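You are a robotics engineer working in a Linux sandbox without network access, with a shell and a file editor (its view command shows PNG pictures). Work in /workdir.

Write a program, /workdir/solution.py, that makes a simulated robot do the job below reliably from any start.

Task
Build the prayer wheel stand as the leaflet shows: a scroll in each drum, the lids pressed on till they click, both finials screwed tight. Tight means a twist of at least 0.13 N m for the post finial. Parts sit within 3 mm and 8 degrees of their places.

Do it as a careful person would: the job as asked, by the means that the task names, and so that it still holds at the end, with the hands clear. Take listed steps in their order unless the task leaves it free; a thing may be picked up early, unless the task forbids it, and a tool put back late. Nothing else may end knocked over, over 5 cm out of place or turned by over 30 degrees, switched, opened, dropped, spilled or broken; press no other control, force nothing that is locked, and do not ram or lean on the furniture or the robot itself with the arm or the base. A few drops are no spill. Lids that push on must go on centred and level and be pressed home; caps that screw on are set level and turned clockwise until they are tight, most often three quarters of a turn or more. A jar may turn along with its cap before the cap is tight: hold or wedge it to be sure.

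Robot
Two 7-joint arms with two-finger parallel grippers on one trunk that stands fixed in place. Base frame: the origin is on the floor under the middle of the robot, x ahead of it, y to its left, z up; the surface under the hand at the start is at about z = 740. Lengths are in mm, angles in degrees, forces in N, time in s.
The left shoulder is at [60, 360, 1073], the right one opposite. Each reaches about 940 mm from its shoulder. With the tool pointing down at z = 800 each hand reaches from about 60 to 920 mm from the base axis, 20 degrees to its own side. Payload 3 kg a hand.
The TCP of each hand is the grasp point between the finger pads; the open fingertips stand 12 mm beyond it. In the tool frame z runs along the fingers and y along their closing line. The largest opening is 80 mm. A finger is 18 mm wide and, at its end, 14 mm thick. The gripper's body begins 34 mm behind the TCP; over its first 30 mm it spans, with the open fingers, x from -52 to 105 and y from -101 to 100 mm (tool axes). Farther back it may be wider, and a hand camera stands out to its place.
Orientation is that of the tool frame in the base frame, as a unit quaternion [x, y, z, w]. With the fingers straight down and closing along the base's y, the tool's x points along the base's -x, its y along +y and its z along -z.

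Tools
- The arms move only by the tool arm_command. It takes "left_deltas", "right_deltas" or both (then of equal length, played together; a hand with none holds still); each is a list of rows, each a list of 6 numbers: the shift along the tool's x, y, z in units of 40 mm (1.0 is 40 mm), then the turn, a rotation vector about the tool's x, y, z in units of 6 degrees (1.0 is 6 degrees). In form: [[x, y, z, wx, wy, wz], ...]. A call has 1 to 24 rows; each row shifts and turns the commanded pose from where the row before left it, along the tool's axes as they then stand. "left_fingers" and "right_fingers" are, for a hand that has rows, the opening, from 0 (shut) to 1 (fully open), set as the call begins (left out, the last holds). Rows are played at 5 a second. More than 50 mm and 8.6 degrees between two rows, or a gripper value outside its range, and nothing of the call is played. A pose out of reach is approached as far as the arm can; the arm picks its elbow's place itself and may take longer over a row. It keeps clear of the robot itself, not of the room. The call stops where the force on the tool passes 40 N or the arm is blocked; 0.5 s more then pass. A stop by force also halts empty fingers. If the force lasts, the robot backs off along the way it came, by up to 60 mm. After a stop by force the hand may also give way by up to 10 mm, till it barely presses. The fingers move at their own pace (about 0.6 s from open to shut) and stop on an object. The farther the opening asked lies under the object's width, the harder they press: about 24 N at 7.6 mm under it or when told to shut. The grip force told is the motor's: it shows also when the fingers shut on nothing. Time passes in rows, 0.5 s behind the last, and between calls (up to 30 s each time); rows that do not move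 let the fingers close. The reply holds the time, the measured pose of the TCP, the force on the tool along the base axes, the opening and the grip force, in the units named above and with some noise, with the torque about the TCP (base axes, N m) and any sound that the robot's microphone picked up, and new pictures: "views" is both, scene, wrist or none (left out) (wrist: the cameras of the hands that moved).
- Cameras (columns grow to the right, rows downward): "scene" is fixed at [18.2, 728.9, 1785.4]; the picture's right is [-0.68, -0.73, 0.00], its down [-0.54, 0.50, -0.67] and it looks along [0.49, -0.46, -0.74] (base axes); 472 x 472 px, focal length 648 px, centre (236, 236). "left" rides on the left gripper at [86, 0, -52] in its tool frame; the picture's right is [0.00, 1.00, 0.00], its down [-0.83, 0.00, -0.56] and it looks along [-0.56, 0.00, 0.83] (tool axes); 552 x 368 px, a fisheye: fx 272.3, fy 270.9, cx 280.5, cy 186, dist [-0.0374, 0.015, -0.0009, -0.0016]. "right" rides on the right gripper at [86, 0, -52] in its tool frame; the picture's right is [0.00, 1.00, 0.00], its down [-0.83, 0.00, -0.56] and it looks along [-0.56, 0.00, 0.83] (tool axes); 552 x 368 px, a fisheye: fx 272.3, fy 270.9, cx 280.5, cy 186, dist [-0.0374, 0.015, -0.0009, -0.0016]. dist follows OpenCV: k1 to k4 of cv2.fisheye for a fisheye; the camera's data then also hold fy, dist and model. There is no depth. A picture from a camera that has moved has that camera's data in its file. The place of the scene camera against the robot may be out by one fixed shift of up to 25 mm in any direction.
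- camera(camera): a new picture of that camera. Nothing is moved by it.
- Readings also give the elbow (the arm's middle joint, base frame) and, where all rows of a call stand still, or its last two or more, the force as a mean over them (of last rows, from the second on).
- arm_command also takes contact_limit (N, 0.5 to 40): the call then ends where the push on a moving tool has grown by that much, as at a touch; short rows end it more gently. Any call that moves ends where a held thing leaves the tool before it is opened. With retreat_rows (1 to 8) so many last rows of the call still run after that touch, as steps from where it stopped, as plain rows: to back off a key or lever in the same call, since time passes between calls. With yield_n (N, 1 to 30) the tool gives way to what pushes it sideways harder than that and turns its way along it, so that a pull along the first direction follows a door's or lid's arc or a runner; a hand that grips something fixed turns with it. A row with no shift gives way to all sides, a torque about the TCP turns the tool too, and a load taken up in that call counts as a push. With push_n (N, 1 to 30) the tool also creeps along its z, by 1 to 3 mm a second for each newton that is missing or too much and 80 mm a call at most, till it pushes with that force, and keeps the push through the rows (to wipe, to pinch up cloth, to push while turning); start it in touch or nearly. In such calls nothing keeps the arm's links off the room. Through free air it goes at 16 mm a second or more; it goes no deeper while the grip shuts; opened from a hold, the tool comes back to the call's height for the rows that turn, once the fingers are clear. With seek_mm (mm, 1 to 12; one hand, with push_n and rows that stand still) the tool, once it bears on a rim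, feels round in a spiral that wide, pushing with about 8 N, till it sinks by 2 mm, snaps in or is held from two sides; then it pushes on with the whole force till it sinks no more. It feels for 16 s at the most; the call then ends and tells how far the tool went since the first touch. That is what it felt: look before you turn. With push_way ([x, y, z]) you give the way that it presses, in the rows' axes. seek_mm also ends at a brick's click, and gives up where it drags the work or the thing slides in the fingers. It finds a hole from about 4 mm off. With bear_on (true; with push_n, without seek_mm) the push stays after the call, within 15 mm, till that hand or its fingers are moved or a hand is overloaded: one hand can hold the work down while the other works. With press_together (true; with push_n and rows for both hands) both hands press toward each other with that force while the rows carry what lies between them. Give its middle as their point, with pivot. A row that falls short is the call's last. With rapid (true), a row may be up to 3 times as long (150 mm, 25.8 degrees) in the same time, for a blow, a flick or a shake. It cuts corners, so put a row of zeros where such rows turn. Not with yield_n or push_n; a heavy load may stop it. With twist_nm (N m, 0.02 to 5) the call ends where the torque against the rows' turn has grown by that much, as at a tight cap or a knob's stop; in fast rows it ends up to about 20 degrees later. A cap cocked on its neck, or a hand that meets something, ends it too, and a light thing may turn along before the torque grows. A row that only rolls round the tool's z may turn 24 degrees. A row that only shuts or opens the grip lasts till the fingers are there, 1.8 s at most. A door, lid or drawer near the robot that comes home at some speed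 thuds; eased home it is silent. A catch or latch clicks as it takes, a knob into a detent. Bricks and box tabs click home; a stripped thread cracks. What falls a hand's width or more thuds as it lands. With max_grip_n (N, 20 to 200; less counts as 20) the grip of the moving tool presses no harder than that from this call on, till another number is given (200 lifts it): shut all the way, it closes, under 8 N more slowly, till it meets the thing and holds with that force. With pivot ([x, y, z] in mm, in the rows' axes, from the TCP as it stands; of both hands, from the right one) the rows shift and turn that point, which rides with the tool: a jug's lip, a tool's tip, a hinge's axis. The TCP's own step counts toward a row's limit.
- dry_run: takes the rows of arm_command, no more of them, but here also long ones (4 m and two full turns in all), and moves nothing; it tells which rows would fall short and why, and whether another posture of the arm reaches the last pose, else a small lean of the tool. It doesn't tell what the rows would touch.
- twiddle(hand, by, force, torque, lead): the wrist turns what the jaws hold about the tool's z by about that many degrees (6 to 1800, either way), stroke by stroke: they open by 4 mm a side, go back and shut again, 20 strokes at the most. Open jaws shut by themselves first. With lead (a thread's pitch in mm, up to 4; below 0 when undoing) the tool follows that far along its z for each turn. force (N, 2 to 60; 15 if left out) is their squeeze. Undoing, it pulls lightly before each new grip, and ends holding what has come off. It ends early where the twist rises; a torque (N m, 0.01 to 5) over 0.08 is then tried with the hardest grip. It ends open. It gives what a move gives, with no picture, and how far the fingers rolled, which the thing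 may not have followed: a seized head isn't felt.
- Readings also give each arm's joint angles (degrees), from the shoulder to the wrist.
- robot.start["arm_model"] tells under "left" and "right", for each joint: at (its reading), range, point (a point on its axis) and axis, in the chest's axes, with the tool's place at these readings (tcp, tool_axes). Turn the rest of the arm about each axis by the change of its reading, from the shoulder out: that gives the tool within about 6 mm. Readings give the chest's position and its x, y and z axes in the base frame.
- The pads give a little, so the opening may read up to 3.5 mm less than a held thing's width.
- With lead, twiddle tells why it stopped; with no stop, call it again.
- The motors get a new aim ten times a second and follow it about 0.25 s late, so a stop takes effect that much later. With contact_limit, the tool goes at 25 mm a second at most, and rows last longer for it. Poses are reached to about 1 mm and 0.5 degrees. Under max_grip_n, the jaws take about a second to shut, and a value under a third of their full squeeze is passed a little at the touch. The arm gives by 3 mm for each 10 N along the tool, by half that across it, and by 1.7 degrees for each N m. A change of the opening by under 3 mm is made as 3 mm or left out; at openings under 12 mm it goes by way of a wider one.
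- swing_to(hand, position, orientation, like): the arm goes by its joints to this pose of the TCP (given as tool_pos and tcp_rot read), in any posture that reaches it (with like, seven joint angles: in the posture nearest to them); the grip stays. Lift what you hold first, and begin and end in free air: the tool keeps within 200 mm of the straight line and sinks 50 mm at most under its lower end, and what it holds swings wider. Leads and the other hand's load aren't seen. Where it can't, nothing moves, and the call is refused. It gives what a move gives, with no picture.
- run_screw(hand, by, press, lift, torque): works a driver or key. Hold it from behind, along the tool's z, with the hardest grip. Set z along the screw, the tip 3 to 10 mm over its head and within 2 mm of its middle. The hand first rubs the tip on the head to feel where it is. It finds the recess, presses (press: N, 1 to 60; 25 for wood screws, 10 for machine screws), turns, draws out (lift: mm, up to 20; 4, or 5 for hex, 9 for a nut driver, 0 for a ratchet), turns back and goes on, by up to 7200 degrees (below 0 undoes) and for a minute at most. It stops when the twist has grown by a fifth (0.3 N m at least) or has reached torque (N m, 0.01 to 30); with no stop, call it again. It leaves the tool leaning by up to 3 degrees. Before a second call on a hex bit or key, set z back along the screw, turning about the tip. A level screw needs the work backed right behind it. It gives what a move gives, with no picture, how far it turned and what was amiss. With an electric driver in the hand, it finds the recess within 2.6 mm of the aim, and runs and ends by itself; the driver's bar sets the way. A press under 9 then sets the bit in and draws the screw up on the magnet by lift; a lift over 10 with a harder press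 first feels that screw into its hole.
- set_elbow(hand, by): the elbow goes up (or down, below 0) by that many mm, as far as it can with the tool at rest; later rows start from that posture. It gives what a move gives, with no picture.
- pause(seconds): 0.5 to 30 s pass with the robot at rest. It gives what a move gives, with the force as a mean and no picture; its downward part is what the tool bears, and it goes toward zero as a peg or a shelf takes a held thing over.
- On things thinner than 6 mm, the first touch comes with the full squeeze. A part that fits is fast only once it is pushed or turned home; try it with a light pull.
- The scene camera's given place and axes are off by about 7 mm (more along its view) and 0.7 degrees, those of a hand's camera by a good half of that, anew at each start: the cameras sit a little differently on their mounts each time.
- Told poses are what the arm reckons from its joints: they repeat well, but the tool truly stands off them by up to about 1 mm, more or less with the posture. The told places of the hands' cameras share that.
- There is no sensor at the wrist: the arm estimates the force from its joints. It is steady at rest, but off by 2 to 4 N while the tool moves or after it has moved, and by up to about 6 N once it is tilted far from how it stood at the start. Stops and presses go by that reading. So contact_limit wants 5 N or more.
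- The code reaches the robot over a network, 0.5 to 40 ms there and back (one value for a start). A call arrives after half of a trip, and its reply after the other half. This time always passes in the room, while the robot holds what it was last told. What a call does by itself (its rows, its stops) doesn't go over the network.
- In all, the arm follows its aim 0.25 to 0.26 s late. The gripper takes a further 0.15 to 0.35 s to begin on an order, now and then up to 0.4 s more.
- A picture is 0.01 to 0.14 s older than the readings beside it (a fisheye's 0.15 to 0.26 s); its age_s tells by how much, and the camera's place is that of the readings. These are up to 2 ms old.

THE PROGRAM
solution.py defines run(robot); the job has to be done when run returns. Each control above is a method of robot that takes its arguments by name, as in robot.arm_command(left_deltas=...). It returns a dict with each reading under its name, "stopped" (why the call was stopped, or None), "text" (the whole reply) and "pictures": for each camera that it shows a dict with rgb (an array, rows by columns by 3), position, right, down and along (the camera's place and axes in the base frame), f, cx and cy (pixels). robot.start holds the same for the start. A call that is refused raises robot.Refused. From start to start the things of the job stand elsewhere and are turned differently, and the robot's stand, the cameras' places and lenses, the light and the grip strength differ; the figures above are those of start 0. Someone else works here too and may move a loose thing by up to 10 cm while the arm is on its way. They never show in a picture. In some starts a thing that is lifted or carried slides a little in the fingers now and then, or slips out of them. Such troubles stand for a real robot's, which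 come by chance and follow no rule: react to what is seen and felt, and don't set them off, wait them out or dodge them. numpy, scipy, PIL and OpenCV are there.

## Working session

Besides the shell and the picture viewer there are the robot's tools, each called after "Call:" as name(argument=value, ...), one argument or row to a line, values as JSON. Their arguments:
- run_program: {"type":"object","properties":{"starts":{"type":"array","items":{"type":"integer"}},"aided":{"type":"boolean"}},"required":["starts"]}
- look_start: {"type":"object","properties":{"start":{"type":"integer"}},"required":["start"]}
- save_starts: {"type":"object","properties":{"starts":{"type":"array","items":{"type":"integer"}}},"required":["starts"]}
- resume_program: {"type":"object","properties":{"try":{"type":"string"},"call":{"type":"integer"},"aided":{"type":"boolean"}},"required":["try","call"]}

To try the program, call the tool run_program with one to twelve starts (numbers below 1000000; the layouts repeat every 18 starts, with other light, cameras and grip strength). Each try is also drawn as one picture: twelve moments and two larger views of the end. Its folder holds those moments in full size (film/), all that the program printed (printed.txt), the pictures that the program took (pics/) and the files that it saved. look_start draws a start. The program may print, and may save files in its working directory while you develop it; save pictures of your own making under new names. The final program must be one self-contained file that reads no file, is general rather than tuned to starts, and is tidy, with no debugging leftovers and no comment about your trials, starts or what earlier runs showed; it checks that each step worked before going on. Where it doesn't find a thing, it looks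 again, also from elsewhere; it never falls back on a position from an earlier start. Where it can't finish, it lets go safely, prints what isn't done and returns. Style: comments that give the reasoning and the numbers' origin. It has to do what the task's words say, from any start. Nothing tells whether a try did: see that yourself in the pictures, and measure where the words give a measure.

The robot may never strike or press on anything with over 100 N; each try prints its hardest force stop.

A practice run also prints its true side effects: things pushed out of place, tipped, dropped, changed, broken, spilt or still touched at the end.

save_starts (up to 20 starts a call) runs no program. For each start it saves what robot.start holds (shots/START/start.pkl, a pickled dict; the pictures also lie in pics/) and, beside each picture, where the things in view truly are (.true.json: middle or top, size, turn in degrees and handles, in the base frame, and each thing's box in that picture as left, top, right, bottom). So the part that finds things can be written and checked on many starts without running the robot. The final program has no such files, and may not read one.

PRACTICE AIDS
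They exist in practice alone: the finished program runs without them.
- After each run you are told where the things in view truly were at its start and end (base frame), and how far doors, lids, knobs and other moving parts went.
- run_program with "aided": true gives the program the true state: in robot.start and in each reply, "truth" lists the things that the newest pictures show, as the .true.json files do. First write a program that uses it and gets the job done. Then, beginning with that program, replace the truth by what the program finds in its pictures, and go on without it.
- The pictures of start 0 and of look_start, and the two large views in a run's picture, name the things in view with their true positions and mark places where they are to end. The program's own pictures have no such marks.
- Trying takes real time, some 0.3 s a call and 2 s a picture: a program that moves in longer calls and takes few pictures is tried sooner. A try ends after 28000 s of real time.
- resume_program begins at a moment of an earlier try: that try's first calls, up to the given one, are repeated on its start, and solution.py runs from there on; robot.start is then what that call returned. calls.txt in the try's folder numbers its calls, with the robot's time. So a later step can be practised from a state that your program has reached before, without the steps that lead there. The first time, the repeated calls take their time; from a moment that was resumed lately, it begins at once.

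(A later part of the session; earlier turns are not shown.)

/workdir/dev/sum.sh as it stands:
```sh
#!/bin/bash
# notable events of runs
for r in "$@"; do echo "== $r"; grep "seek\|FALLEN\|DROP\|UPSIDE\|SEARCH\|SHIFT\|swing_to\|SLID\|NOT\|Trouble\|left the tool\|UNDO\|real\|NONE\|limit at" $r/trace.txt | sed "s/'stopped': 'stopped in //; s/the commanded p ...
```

Call:
run_program(
  starts=[10,14,15,17],
  aided=true,
)

```text
start 10: the program ran to its end; ended at 3517 s after 1467 calls; force stops 0; side effects: none; picture: runs/028_start10/film.png
truly, at the start (base frame, mm): shell bearing ring middle [564.0, 14.0, 744.0], turned 178.0 degrees; blue prayer drum middle [794.0, 472.0, 765.0], turned 48.0 degrees; mantra scroll middle [698.0, 482.0, 760.0], turned 85.0 degrees; shell bearing ring middle [683.0, -342.0, 744.0], turned -88.0 degrees; red prayer drum middle [634.0, 564.0, 765.0], turned -78.0 degrees; mantra scroll middle [757.0, 139.0, 760.0], turned -107.0 degrees; shell bearing ring middle [790.0, -283.0, 744.0], turned -12.0 degrees; green prayer drum middle [492.0, 19.0, 765.0], turned -163.0 degrees; mantra scroll middle [528.0, 482.0, 760.0], turned 151.0 degrees; top beam middle [550.0, 223.0, 747.0], turned -93.0 degrees; drum lid middle [580.0, -155.0, 753.0], turned 10.0 degrees; drum lid middle [557.0, -243.0, 753.0], turned -37.0 degrees; drum lid middle [665.0, -452.0, 753.0], turned -88.0 degrees; post finial middle [523.0, -330.0, 753.0], turned -173.0 degrees; post finial middle [459.0, -315.0, 753.0], turned -109.0 degrees; wheel stand base middle [650.0, 50.0, 805.0], turned -90.0 degrees
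truly, at the end (base frame, mm): blue prayer drum middle [651.0, 113.0, 796.0], turned -11.0 degrees; red prayer drum middle [652.0, 41.0, 796.0], turned 172.0 degrees; green prayer drum middle [652.0, -32.0, 796.0], turned -170.0 degrees; top beam middle [651.0, 41.0, 853.0], turned -89.0 degrees; drum lid middle [652.0, -32.0, 829.0], turned -92.0 degrees; drum lid middle [651.0, 113.0, 829.0], turned 113.0 degrees; drum lid middle [652.0, 41.0, 829.0], turned -21.0 degrees; post finial middle [653.0, -84.0, 878.0], turned -63.0 degrees; post finial middle [649.0, 166.0, 878.0], turned 147.0 degrees; wheel stand base middle [651.0, 41.0, 805.0], turned -89.0 degrees; leaflet middle [952.0, 127.0, 873.0], turned -103.0 degrees
#83 Trouble with the ring: dropped on purpose.
#190 Trouble with the red drum: dropped on purpose.
#239 Trouble with the red drum: the left hand was stopped: stopped in row 3 (left hand): the held thing left the tool; the commanded pose is now the measur
#327 Trouble with the scroll: dropped on purpose.
#452 Trouble with the lid: dropped on purpose.
#1343 Trouble with the finial: dropped on purpose.
#1467 The stand is built.

start 14: the program ran to its end; ended at 2388 s after 1022 calls; force stops 0; side effects: pw lid2 on the floor; picture: runs/028_start14/film.png
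truly, at the start (base frame, mm): shell bearing ring middle [740.0, -112.0, 744.0], turned 78.0 degrees; blue prayer drum middle [513.0, 596.0, 765.0], turned 35.0 degrees; mantra scroll middle [642.0, 341.0, 760.0], turned 126.0 degrees; shell bearing ring middle [698.0, -228.0, 744.0], turned 111.0 degrees; red prayer drum middle [639.0, 526.0, 765.0], turned -27.0 degrees; mantra scroll middle [478.0, 270.0, 760.0], turned 175.0 degrees; shell bearing ring middle [715.0, -162.0, 744.0], turned -12.0 degrees; green prayer drum middle [766.0, 106.0, 765.0], turned 169.0 degrees; mantra scroll middle [788.0, 501.0, 760.0], turned -136.0 degrees; top beam middle [564.0, 57.0, 747.0], turned 92.0 degrees; drum lid middle [609.0, -166.0, 753.0], turned 67.0 degrees; drum lid middle [484.0, -102.0, 753.0], turned 154.0 degrees; drum lid middle [560.0, -385.0, 753.0], turned -156.0 degrees; post finial middle [490.0, -251.0, 753.0], turned 173.0 degrees; post finial middle [648.0, -242.0, 753.0], turned -93.0 degrees; wheel stand base middle [650.0, 100.0, 805.0], turned -90.0 degrees
truly, at the end (base frame, mm): blue prayer drum middle [651.0, 172.0, 796.0], turned -51.0 degrees; red prayer drum middle [650.0, 99.0, 796.0], turned -81.0 degrees; green prayer drum middle [650.0, 28.0, 796.0], turned 131.0 degrees; mantra scroll middle [649.0, 27.0, 795.0], turned 159.0 degrees; top beam middle [549.0, -33.0, 747.0], turned 92.0 degrees; drum lid middle [650.0, 99.0, 829.0], turned 22.0 degrees; drum lid middle [651.0, 172.0, 829.0], turned 156.0 degrees; drum lid middle [168.0, 81.0, 38.0], turned -99.0 degrees; post finial middle [490.0, -251.0, 753.0], turned 173.0 degrees; post finial middle [648.0, -242.0, 753.0], turned -93.0 degrees; wheel stand base middle [650.0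, 99.0, 805.0], turned -90.0 degrees; leaflet middle [943.0, 62.0, 873.0], turned -91.0 degrees
#86 Trouble with the ring: dropped on purpose.
#189 Trouble with the blue drum: dropped on purpose.
#321 Trouble with the scroll: dropped on purpose.
#391 Trouble with the scroll: the left hand was stopped: stopped in row 4 (left hand): the held thing left the tool; the commanded pose is now the measured
#515 Trouble with the scroll: the left hand was stopped: stopped in row 3 (left hand): the held thing left the tool; the commanded pose is now the measured
#628 Trouble with the scroll: the left hand was stopped: stopped in row 4 (left hand): the held thing left the tool; the commanded pose is now the measured
#723 Trouble with the lid: dropped on purpose.
#790 Trouble with the lid: no lid can be taken.
#835 Trouble with the lid: no lid can be taken.
#931 Trouble with the lid: no lid can be taken.
#973 Trouble with the lid: no lid can be taken.
#1018 Trouble with the lid: no lid can be taken.
#1022 Not mounted: lid, beam, finial, finial.

start 15: the program ran to its end; ended at 1966 s after 799 calls; force stops 0; side effects: none; picture: runs/028_start15/film.png
truly, at the start (base frame, mm): shell bearing ring middle [442.0, 104.0, 744.0], turned -17.0 degrees; blue prayer drum middle [629.0, 608.0, 765.0], turned 71.0 degrees; mantra scroll middle [742.0, 213.0, 760.0], turned -150.0 degrees; shell bearing ring middle [757.0, -58.0, 744.0], turned 82.0 degrees; red prayer drum middle [659.0, 455.0, 765.0], turned -179.0 degrees; mantra scroll middle [521.0, 481.0, 760.0], turned -178.0 degrees; shell bearing ring middle [541.0, -44.0, 744.0], turned 74.0 degrees; green prayer drum middle [759.0, 669.0, 765.0], turned 75.0 degrees; mantra scroll middle [516.0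, 579.0, 760.0], turned -10.0 degrees; top beam middle [514.0, 260.0, 747.0], turned 80.0 degrees; drum lid middle [677.0, -50.0, 753.0], turned -112.0 degrees; drum lid middle [580.0, -111.0, 753.0], turned 167.0 degrees; drum lid middle [743.0, -196.0, 753.0], turned -178.0 degrees; post finial middle [596.0, -26.0, 753.0], turned 163.0 degrees; post finial middle [815.0, -86.0, 753.0], turned -106.0 degrees; wheel stand base middle [650.0, 250.0, 805.0], turned -90.0 degrees
truly, at the end (base frame, mm): blue prayer drum middle [646.0, 322.0, 796.0], turned 109.0 degrees; red prayer drum middle [646.0, 250.0, 796.0], turned 137.0 degrees; green prayer drum middle [647.0, 179.0, 796.0], turned -2.0 degrees; top beam middle [647.0, 252.0, 853.0], turned 90.0 degrees; drum lid middle [646.0, 250.0, 829.0], turned -126.0 degrees; drum lid middle [646.0, 322.0, 829.0], turned 157.0 degrees; drum lid middle [647.0, 179.0, 829.0], turned -59.0 degrees; post finial middle [646.0, 125.0, 878.0], turned -115.0 degrees; post finial middle [645.0, 375.0, 878.0], turned 34.0 degrees; wheel stand base middle [646.0, 250.0, 805.0], turned -90.0 degrees; leaflet middle [948.0, 180.0, 873.0], turned -103.0 degrees
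#115 Trouble with the ring: dropped on purpose.
#183 Trouble with the blue drum: dropped on purpose.
#341 Trouble with the scroll: dropped on purpose.
#487 Trouble with the lid: dropped on purpose.
#683 Trouble with the finial: dropped on purpose.
#799 The stand is built.

start 17: the program ran to its end; ended at 3517 s after 1600 calls; force stops 0; side effects: none; picture: runs/028_start17/film.png
truly, at the start (base frame, mm): shell bearing ring middle [685.0, -282.0, 744.0], turned -97.0 degrees; blue prayer drum middle [730.0, 352.0, 765.0], turned 16.0 degrees; mantra scroll middle [815.0, 142.0, 760.0], turned -13.0 degrees; shell bearing ring middle [507.0, -313.0, 744.0], turned 34.0 degrees; red prayer drum middle [532.0, 466.0, 765.0], turned 62.0 degrees; mantra scroll middle [657.0, 429.0, 760.0], turned 172.0 degrees; shell bearing ring middle [760.0, -286.0, 744.0], turned -160.0 degrees; green prayer drum middle [540.0, 364.0, 765.0], turned 77.0 degrees; mantra scroll middle [759.0, 516.0, 760.0], turned 43.0 degrees; top beam middle [593.0, -78.0, 747.0], turned 83.0 degrees; drum lid middle [827.0, -142.0, 753.0], turned 115.0 degrees; drum lid middle [712.0, -113.0, 753.0], turned 31.0 degrees; drum lid middle [512.0, -124.0, 753.0], turned 178.0 degrees; post finial middle [619.0, -315.0, 753.0], turned 114.0 degrees; post finial middle [667.0, -183.0, 753.0], turned 176.0 degrees; wheel stand base middle [700.0, 100.0, 805.0], turned -90.0 degrees
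truly, at the end (base frame, mm): shell bearing ring middle [701.0, 100.0, 766.0], turned 107.0 degrees; blue prayer drum middle [701.0, 172.0, 796.0], turned -34.0 degrees; mantra scroll middle [815.0, 142.0, 760.0], turned -13.0 degrees; red prayer drum middle [790.0, 384.0, 765.0], turned 148.0 degrees; mantra scroll middle [657.0, 429.0, 760.0], turned 172.0 degrees; shell bearing ring middle [700.0, 28.0, 766.0], turned -116.0 degrees; green prayer drum middle [542.0, 365.0, 765.0], turned 78.0 degrees; mantra scroll middle [759.0, 516.0, 760.0], turned 43.0 degrees; top beam middle [593.0, -78.0, 747.0], turned 83.0 degrees; drum lid middle [827.0, -142.0, 753.0], turned 115.0 degrees; drum lid middle [712.0, -113.0, 753.0], turned 31.0 degrees; drum lid middle [512.0, -124.0, 753.0], turned 178.0 degrees; post finial middle [619.0, -315.0, 753.0], turned 114.0 degrees; post finial middle [667.0, -183.0, 753.0], turned 176.0 degrees; wheel stand base middle [700.0, 100.0, 805.0], turned -90.0 degrees; leaflet middle [981.0, 147.0, 873.0], turned -98.0 degrees
#98 Trouble with the ring: dropped on purpose.
#223 Trouble with the red drum: dropped on purpose.
#615 Trouble with the red drum: it does not get into the hand.
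#1288 Trouble with the red drum: it does not get into the hand.
#1595 Trouble with the red drum: more searching is of no use.
#1595 Trouble with the red drum: more searching is of no use.
#1600 Not mounted: red drum, green drum, scroll, scroll, scroll, lid, lid, lid, beam, finial, finial.
```

```bash
cd /workdir; wc -l src/*.py; ls runs | tail -20; dev/sum.sh runs/028_start17
```

```text
  154 src/10_motion.py
  168 src/20_view.py
  132 src/25_shapes.py
  125 src/30_parts.py
   63 src/40_plan.py
  223 src/50_find.py
  281 src/60_bench.py
  340 src/70_job.py
    8 src/90_main.py
 1494 total
024_start9
025_start18
025_start19
025_start22
025_start24
025_start25
025_start26
026_start28
026_start29
026_start30
026_start32
026_start33
026_start35
027_start10
027_start11
027_start12
028_start10
028_start14
028_start15
028_start17
== runs/028_start17
#40 swing_to {'hand': 'left', 'position': [600.0, 600.0, 980.0], 'like': [-24, 15, 0, 117, 0, 48, -24], 'orientation': [0.0, 1.0, 0.0, 0.0]} [600.1 600.1 979.5] F [-1.1 1
#98 DROP ring -19 35 thud
#98 >> Trouble with the ring: dropped on purpose.
#140 measure pic 45 NONE share 0.28 cov 0.00 d [-0.2 -0.3 -6.1 0.0] true-est [-22.8 21.6 4.9]
#142 measure pic 46 NONE share 0.27 cov 0.00 d [-0.5 0.9 -5.0 0.0] true-est [-22.3 20.9 3.8]
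#142 NOT SEATED
#142 FALLEN ring ('[679 122 766]', '[-16 0]', np.float64(0.95), 21) truth {((678.0, 122.0, 766.0), 0)} pics 27
#223 DROP red drum -31 58 thud
#223 >> Trouble with the red drum: dropped on purpose.
#266 measure pic 83 NONE share 0.14 cov 0.02 d [1.5 -0.8 -0.4 0.0] true-est [-162.2 53.3 -29.2]
#268 measure pic 84 NONE share 0.15 cov 0.00 d [-0.8 -0.5 4.0 0.0] true-est [-159.9 53.4 -33.7]
#268 NOT SEATED
#268 FALLEN red drum ('[541 154 766]', '[-170 89]', np.float64(0.74), -1) truth {((540.0, 153.0, 767.0), 90)} pics 65
#283 measure pic 86 NONE share 0.50 cov 1.00 d [-4.2 -2.9 0.0 0.0] true-est [-1.3 -0.2 -0.7]
#284 SEARCH [795.5 387.1 765.7]
#290 NOT TAKEN op 80.0 miss [0.8 -0.1 95.1 111.6] j [30 58 -48 76 43 65 50]
#292 measure pic 90 NONE share 0.47 cov 1.00 d [0.5 -0.2 0.0 0.0] true-est [-1.3 -0.3 -0.7]
#293 SEARCH [790.8 384.5 765.7]
#299 NOT TAKEN op 80.0 miss [0.5 -0.1 95.3 112.0] j [31 57 -48 78 43 64 50]
#301 measure pic 94 NONE share 0.46 cov 1.00 d [0.2 -0.3 0.0 0.0] true-est [-1.0 0.0 -0.7]
#302 SEARCH [790.8 384.3 765.7]
#308 NOT TAKEN op 80.0 miss [0.0 -0.2 94.9 112.0] j [30 56 -46 78 42 64 50]
#310 measure pic 98 NONE share 0.45 cov 1.00 d [0.6 0.1 0.0 0.0] true-est [-1.2 -0.5 -0.7]
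#311 SEARCH [790.6 384.4 765.7]
#317 NOT TAKEN op 80.0 miss [0.3 -0.3 94.7 112.0] j [30 56 -46 78 42 64 50]
#319 measure pic 102 NONE share 0.47 cov 1.00 d [0.3 -0.1 0.0 0.0] true-est [-1.0 -0.1 -0.7]
#320 SEARCH [790.8 384.2 765.7]
#326 NOT TAKEN op 80.0 miss [0.7 -0.1 94.3 112.0] j [30 56 -46 78 42 63 50]
#328 measure pic 106 NONE share 0.47 cov 1.00 d [0.5 -0.0 0.0 0.0] true-est [-1.3 -0.2 -0.7]
#329 SEARCH [790.8 384.3 765.7]
#335 NOT TAKEN op 80.0 miss [0.4 -0.1 94.4 112.0] j [30 56 -46 78 42 64 50]
#337 measure pic 110 NONE share 0.49 cov 1.00 d [0.5 -0.2 0.0 0.0] true-est [-1.3 -0.1 -0.7]
#338 SEARCH [790.7 384.2 765.7]
#346 swing_to {'hand': 'left', 'position': [600.0, 600.0, 980.0], 'like': [-24, 15, 0, 117, 0, 48, -24], 'orientation': [0.0, 1.0, 0.0, 0.0]} [600.4 600.2 980.2] F [0.8 1
#386 NOT TAKEN op 80.0 miss [-162.3 131.5 104.0 40.0] j [-1 38 -15 90 2 82 -16]
#388 measure pic 132 NONE share 0.46 cov 1.00 d [0.8 0.4 0.0 0.0] true-est [-1.1 -0.6 -0.7]
#389 SEARCH [790.3 384.2 765.7]
#395 NOT TAKEN op 80.0 miss [0.7 -0.6 94.5 111.9] j [14 47 -21 80 18 56 61]
#397 measure pic 136 NONE share 0.44 cov 1.00 d [0.5 -0.1 0.0 0.0] true-est [-1.1 -0.2 -0.7]
#398 SEARCH [790.7 384.3 765.7]
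#404 NOT TAKEN op 80.0 miss [0.4 -0.5 94.8 111.8] j [12 46 -19 80 16 56 62]
#406 measure pic 140 NONE share 0.48 cov 1.00 d [0.5 0.4 0.0 0.0] true-est [-1.3 -0.5 -0.7]
#407 SEARCH [790.7 384.1 765.7]
#451 NOT TAKEN op 80.0 miss [-234.8 88.1 103.7 40.3] j [22 29 -35 111 10 75 -19]
#453 measure pic 162 NONE share 0.46 cov 1.00 d [0.8 0.0 0.0 0.0] true-est [-1.3 -0.3 -0.7]
#454 SEARCH [790.6 384.3 765.7]
#462 swing_to {'hand': 'left', 'position': [600.0, 600.0, 980.0], 'like': [-24, 15, 0, 117, 0, 48, -24], 'orientation': [0.0, 1.0, 0.0, 0.0]} [599.7 600.3 979.4] F [-0.2 
#500 NOT TAKEN op 80.0 miss [-152.2 71.3 103.8 39.9] j [2 38 -13 90 3 83 -11]
#502 measure pic 184 NONE share 0.47 cov 1.00 d [0.5 -0.3 0.0 0.0] true-est [-1.2 -0.3 -0.7]
#503 SEARCH [790.8 384.6 765.7]
#509 NOT TAKEN op 80.0 miss [0.1 -0.3 94.8 111.9] j [12 46 -18 80 16 56 62]
#511 measure pic 188 NONE share 0.47 cov 1.00 d [0.6 -0.2 0.0 0.0] true-est [-1.3 -0.2 -0.7]
#512 SEARCH [790.7 384.4 765.7]
#557 NOT TAKEN op 80.0 miss [-202.5 139.0 103.8 40.0] j [13 35 -32 100 9 78 -23]
#559 measure pic 210 NONE share 0.47 cov 1.00 d [0.7 0.1 0.0 0.0] true-est [-1.0 -0.6 -0.7]
#560 SEARCH [790.4 384.5 765.7]
#568 swing_to {'hand': 'left', 'position': [600.0, 600.0, 980.0], 'like': [-24, 15, 0, 117, 0, 48, -24], 'orientation': [0.0, 1.0, 0.0, 0.0]} [599.8 600.7 979.8] F [0.2 0
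#606 NOT TAKEN op 80.0 miss [-210.5 55.8 104.1 39.9] j [12 29 -21 106 5 76 -12]
#608 measure pic 232 NONE share 0.46 cov 1.00 d [0.5 0.1 0.0 0.0] true-est [-1.2 -0.3 -0.7]
#609 SEARCH [790.7 384.3 765.7]
#615 NOT TAKEN op 80.0 miss [0.5 -0.1 95.0 112.0] j [18 48 -27 79 24 58 58]
#615 >> Trouble with the red drum: it does not get into the hand.
#617 swing_to {'hand': 'left', 'position': [600.0, 600.0, 980.0], 'like': [-24, 15, 0, 117, 0, 48, -24], 'orientation': [0.0, 1.0, 0.0, 0.0]} [600.2 600.5 979.6] F [0.1 0
#659 measure pic 254 NONE share 0.48 cov 1.00 d [0.9 0.4 0.0 0.0] true-est [-1.4 -0.5 -0.7]
#660 SEARCH [790.5 384.1 765.7]
#707 NOT TAKEN op 80.0 miss [-231.6 113.1 104.4 40.1] j [18 30 -34 109 9 75 -21]
#709 measure pic 276 NONE share 0.45 cov 1.00 d [0.6 -0.0 0.0 0.0] true-est [-1.1 -0.4 -0.7]
#710 SEARCH [790.5 384.4 765.7]
#716 NOT TAKEN op 80.0 miss [-0.1 -0.3 94.4 111.8] j [23 51 -35 79 31 60 55]
#718 measure pic 280 NONE share 0.48 cov 1.00 d [0.8 -0.2 0.0 0.0] true-est [-1.2 -0.3 -0.7]
#719 SEARCH [790.4 384.5 765.7]
#727 swing_to {'hand': 'left', 'position': [600.0, 600.0, 980.0], 'like': [-24, 15, 0, 117, 0, 48, -24], 'orientation': [0.0, 1.0, 0.0, 0.0]} [599.3 600.3 980.0] F [1.4 0
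#764 NOT TAKEN op 80.0 miss [-170.3 54.6 104.3 39.7] j [6 34 -15 96 4 80 -11]
#766 measure pic 302 NONE share 0.49 cov 1.00 d [0.6 -0.1 0.0 0.0] true-est [-1.1 -0.1 -0.7]
#767 SEARCH [790.5 384.3 765.7]
#812 NOT TAKEN op 80.0 miss [-176.8 138.6 104.0 40.0] j [12 39 -31 94 10 81 -23]
#814 measure pic 324 NONE share 0.44 cov 1.00 d [1.0 -0.3 0.0 0.0] true-est [-1.3 -0.2 -0.7]
#815 SEARCH [790.3 384.6 765.7]
#823 swing_to {'hand': 'left', 'position': [600.0, 600.0, 980.0], 'like': [-24, 15, 0, 117, 0, 48, -24], 'orientation': [0.0, 1.0, 0.0, 0.0]} [599.7 600.4 979.9] F [-0.4 
#862 NOT TAKEN op 80.0 miss [-228.9 72.5 104.0 39.9] j [14 27 -26 110 5 75 -15]
#864 measure pic 346 NONE share 0.47 cov 1.00 d [0.8 -0.5 0.0 0.0] true-est [-1.1 -0.1 -0.7]
#865 SEARCH [790.3 384.6 765.7]
#871 NOT TAKEN op 80.0 miss [0.4 0.2 94.2 111.9] j [19 49 -29 80 26 58 57]
#873 measure pic 350 NONE share 0.48 cov 1.00 d [0.5 -0.2 0.0 0.0] true-est [-1.1 -0.2 -0.7]
#874 SEARCH [790.5 384.4 765.7]
#882 swing_to {'hand': 'left', 'position': [600.0, 600.0, 980.0], 'like': [-24, 15, 0, 117, 0, 48, -24], 'orientation': [0.0, 1.0, 0.0, 0.0]} [600.4 599.9 979.7] F [0.5 0
#922 NOT TAKEN op 80.0 miss [-146.6 86.0 104.3 39.9] j [1 39 -13 88 2 84 -12]
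#924 measure pic 372 NONE share 0.45 cov 1.00 d [0.7 0.1 0.0 0.0] true-est [-1.2 -0.6 -0.7]
#925 SEARCH [790.5 384.5 765.7]
#970 NOT TAKEN op 80.0 miss [-215.8 132.4 104.4 40.0] j [15 33 -34 104 9 77 -23]
#972 measure pic 394 NONE share 0.41 cov 1.00 d [0.6 -0.0 0.0 0.0] true-est [-1.1 -0.4 -0.7]
#973 SEARCH [790.6 384.5 765.7]
#979 NOT TAKEN op 80.0 miss [0.0 -0.4 94.1 111.8] j [23 51 -35 79 30 60 55]
#981 measure pic 398 NONE share 0.48 cov 1.00 d [0.4 -0.1 0.0 0.0] true-est [-1.2 -0.2 -0.7]
#982 SEARCH [790.8 384.3 765.7]
#990 swing_to {'hand': 'left', 'position': [600.0, 600.0, 980.0], 'like': [-24, 15, 0, 117, 0, 48, -24], 'orientation': [0.0, 1.0, 0.0, 0.0]} [600.2 600.4 979.9] F [-0.2 
#1028 NOT TAKEN op 80.0 miss [-196.1 50.5 103.5 39.9] j [11 31 -20 103 6 78 -12]
#1030 measure pic 420 NONE share 0.47 cov 1.00 d [0.6 0.0 0.0 0.0] true-est [-1.2 -0.4 -0.7]
#1031 SEARCH [790.6 384.4 765.7]
#1039 swing_to {'hand': 'left', 'position': [600.0, 600.0, 980.0], 'like': [-24, 15, 0, 117, 0, 48, -24], 'orientation': [0.0, 1.0, 0.0, 0.0]} [600.1 600.4 979.6] F [1.7 
#1059 swing_to {'hand': 'right', 'position': [600.0, -600.0, 980.0], 'like': [-24, 15, 0, 117, 0, 48, -24], 'orientation': [0.0, 1.0, 0.0, 0.0]} [600.4 -599.9 979.9] F [0
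#1077 NOT TAKEN op 80.0 miss [-155.7 124.6 104.1 40.1] j [-1 39 -15 88 2 83 -15]
#1079 measure pic 442 NONE share 0.46 cov 1.00 d [0.8 0.0 0.0 0.0] true-est [-1.4 -0.3 -0.7]
#1080 SEARCH [790.6 384.3 765.7]
#1086 NOT TAKEN op 80.0 miss [0.1 -0.2 95.3 112.2] j [13 46 -20 80 18 56 61]
#1088 measure pic 446 NONE share 0.44 cov 1.00 d [0.5 0.2 0.0 0.0] true-est [-1.3 -0.5 -0.7]
#1089 SEARCH [790.8 384.2 765.7]
#1136 NOT TAKEN op 80.0 miss [-236.4 97.8 104.6 40.3] j [20 29 -35 111 9 75 -20]
#1138 measure pic 468 NONE share 0.49 cov 1.00 d [0.6 -0.1 0.0 0.0] true-est [-1.2 -0.3 -0.7]
#1139 SEARCH [790.6 384.4 765.7]
#1147 swing_to {'hand': 'left', 'position': [600.0, 600.0, 980.0], 'like': [-24, 15, 0, 117, 0, 48, -24], 'orientation': [0.0, 1.0, 0.0, 0.0]} [599.8 600.3 980.3] F [0.3 
#1190 NOT TAKEN op 80.0 miss [-158.2 64.0 104.5 39.9] j [4 36 -13 92 3 82 -11]
#1192 measure pic 490 NONE share 0.46 cov 1.00 d [0.4 0.2 0.0 0.0] true-est [-1.1 -0.5 -0.7]
#1193 SEARCH [790.7 384.3 765.7]
#1239 NOT TAKEN op 80.0 miss [-192.3 141.1 104.1 39.9] j [13 37 -33 98 10 80 -23]
#1241 measure pic 512 NONE share 0.49 cov 1.00 d [0.6 -0.1 0.0 0.0] true-est [-1.2 -0.3 -0.7]
#1242 SEARCH [790.6 384.4 765.7]
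#1250 swing_to {'hand': 'left', 'position': [600.0, 600.0, 980.0], 'like': [-24, 15, 0, 117, 0, 48, -24], 'orientation': [0.0, 1.0, 0.0, 0.0]} [599.7 599.9 979.5] F [-0.1
#1288 NOT TAKEN op 80.0 miss [-219.4 60.4 103.9 40.1] j [15 28 -25 108 7 76 -14]
#1288 >> Trouble with the red drum: it does not get into the hand.
#1290 swing_to {'hand': 'left', 'position': [600.0, 600.0, 980.0], 'like': [-24, 15, 0, 117, 0, 48, -24], 'orientation': [0.0, 1.0, 0.0, 0.0]} [600.0 600.0 979.7] F [-0.1
#1331 measure pic 552 NONE share 0.43 cov 1.00 d [0.2 0.0 0.0 0.0] true-est [-1.1 -0.3 -0.7]
#1332 SEARCH [790.9 384.3 765.7]
#1338 NOT TAKEN op 80.0 miss [-0.4 0.3 95.3 112.0] j [12 46 -18 80 16 56 62]
#1340 measure pic 556 NONE share 0.48 cov 1.00 d [0.5 -0.0 0.0 0.0] true-est [-1.2 -0.2 -0.7]
#1341 SEARCH [790.7 384.3 765.7]
#1347 NOT TAKEN op 80.0 miss [0.0 0.2 94.7 111.9] j [10 46 -17 80 14 56 63]
#1349 measure pic 560 NONE share 0.46 cov 1.00 d [0.3 0.1 0.0 0.0] true-est [-1.2 -0.4 -0.7]
#1350 SEARCH [790.8 384.3 765.7]
#1356 NOT TAKEN op 80.0 miss [0.1 0.3 94.6 111.9] j [10 46 -16 80 14 56 63]
#1358 measure pic 564 NONE share 0.47 cov 1.00 d [0.6 -0.3 0.0 0.0] true-est [-1.2 -0.1 -0.7]
#1359 SEARCH [790.6 384.4 765.7]
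#1365 NOT TAKEN op 80.0 miss [0.4 -0.3 94.1 111.9] j [9 46 -14 80 12 56 64]
#1367 measure pic 568 NONE share 0.41 cov 1.00 d [0.5 0.5 0.0 0.0] true-est [-1.3 -0.7 -0.7]
#1368 SEARCH [790.7 384.3 765.7]
#1414 NOT TAKEN op 80.0 miss [-226.6 121.1 103.9 40.4] j [12 29 -28 108 6 75 -19]
#1416 measure pic 590 NONE share 0.46 cov 1.00 d [0.8 -0.1 0.0 0.0] true-est [-1.2 -0.4 -0.7]
#1417 SEARCH [790.5 384.6 765.7]
#1423 NOT TAKEN op 80.0 miss [0.4 -0.1 94.9 112.2] j [21 50 -31 79 28 59 56]
#1425 measure pic 594 NONE share 0.44 cov 1.00 d [0.7 -0.1 0.0 0.0] true-est [-1.3 -0.3 -0.7]
#1426 SEARCH [790.6 384.4 765.7]
#1432 NOT TAKEN op 80.0 miss [0.7 -0.1 94.2 112.2] j [20 50 -31 79 27 58 57]
#1434 measure pic 598 NONE share 0.49 cov 1.00 d [0.3 -0.1 0.0 0.0] true-est [-1.0 -0.2 -0.7]
#1435 SEARCH [790.7 384.4 765.7]
#1443 swing_to {'hand': 'left', 'position': [600.0, 600.0, 980.0], 'like': [-24, 15, 0, 117, 0, 48, -24], 'orientation': [0.0, 1.0, 0.0, 0.0]} [600.0 600.1 980.1] F [1.3 
#1480 NOT TAKEN op 80.0 miss [-181.1 51.6 103.9 40.3] j [8 33 -17 99 5 80 -11]
#1482 measure pic 620 NONE share 0.46 cov 1.00 d [0.9 -0.0 0.0 0.0] true-est [-1.2 -0.2 -0.7]
#1483 SEARCH [790.3 384.2 765.7]
#1489 NOT TAKEN op 80.0 miss [0.4 0.6 94.4 112.0] j [15 47 -23 80 20 57 60]
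#1491 measure pic 624 NONE share 0.46 cov 1.00 d [0.9 -0.2 0.0 0.0] true-est [-1.5 -0.1 -0.7]
#1492 SEARCH [790.6 384.3 765.7]
#1498 NOT TAKEN op 80.0 miss [-0.1 -0.6 94.4 112.0] j [14 47 -22 80 19 57 60]
#1500 measure pic 628 NONE share 0.46 cov 1.00 d [0.7 0.1 0.0 0.0] true-est [-1.3 -0.4 -0.7]
#1501 SEARCH [790.6 384.3 765.7]
#1508 NOT TAKEN op 80.0 miss [-0.1 -0.2 95.3 112.0] j [14 47 -21 80 18 56 61]
#1510 measure pic 632 NONE share 0.46 cov 1.00 d [0.8 -0.1 0.0 0.0] true-est [-1.5 -0.2 -0.7]
#1511 SEARCH [790.7 384.3 765.7]
#1517 NOT TAKEN op 80.0 miss [0.1 -0.3 95.9 111.8] j [13 46 -19 80 17 57 62]
#1519 measure pic 636 NONE share 0.44 cov 1.00 d [0.3 0.0 0.0 0.0] true-est [-1.2 -0.3 -0.7]
#1520 SEARCH [790.8 384.3 765.7]
#1568 NOT TAKEN op 80.0 miss [-167.9 134.6 103.9 40.0] j [9 40 -28 91 9 82 -21]
#1570 measure pic 658 NONE share 0.46 cov 1.00 d [0.4 0.2 0.0 0.0] true-est [-1.0 -0.3 -0.7]
#1571 SEARCH [790.6 384.1 765.7]
#1577 NOT TAKEN op 80.0 miss [0.4 -0.2 94.3 112.0] j [21 50 -31 79 28 58 56]
#1579 measure pic 662 NONE share 0.46 cov 1.00 d [0.7 0.2 0.0 0.0] true-est [-1.3 -0.6 -0.7]
#1580 SEARCH [790.6 384.4 765.7]
#1586 NOT TAKEN op 80.0 miss [0.1 -0.4 94.2 112.0] j [20 49 -30 80 26 58 57]
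#1588 measure pic 666 NONE share 0.48 cov 1.00 d [0.1 -0.3 0.0 0.0] true-est [-0.9 -0.0 -0.7]
#1589 SEARCH [790.9 384.3 765.7]
#1595 >> Trouble with the red drum: more searching is of no use.
#1595 >> Trouble with the red drum: more searching is of no use.
#1597 swing_to {'hand': 'left', 'position': [600.0, 600.0, 980.0], 'like': [-24, 15, 0, 117, 0, 48, -24], 'orientation': [0.0, 1.0, 0.0, 0.0]} [600.1 600.2 979.9] F [-0.1
#1600 real 2947 s; pics 670
```

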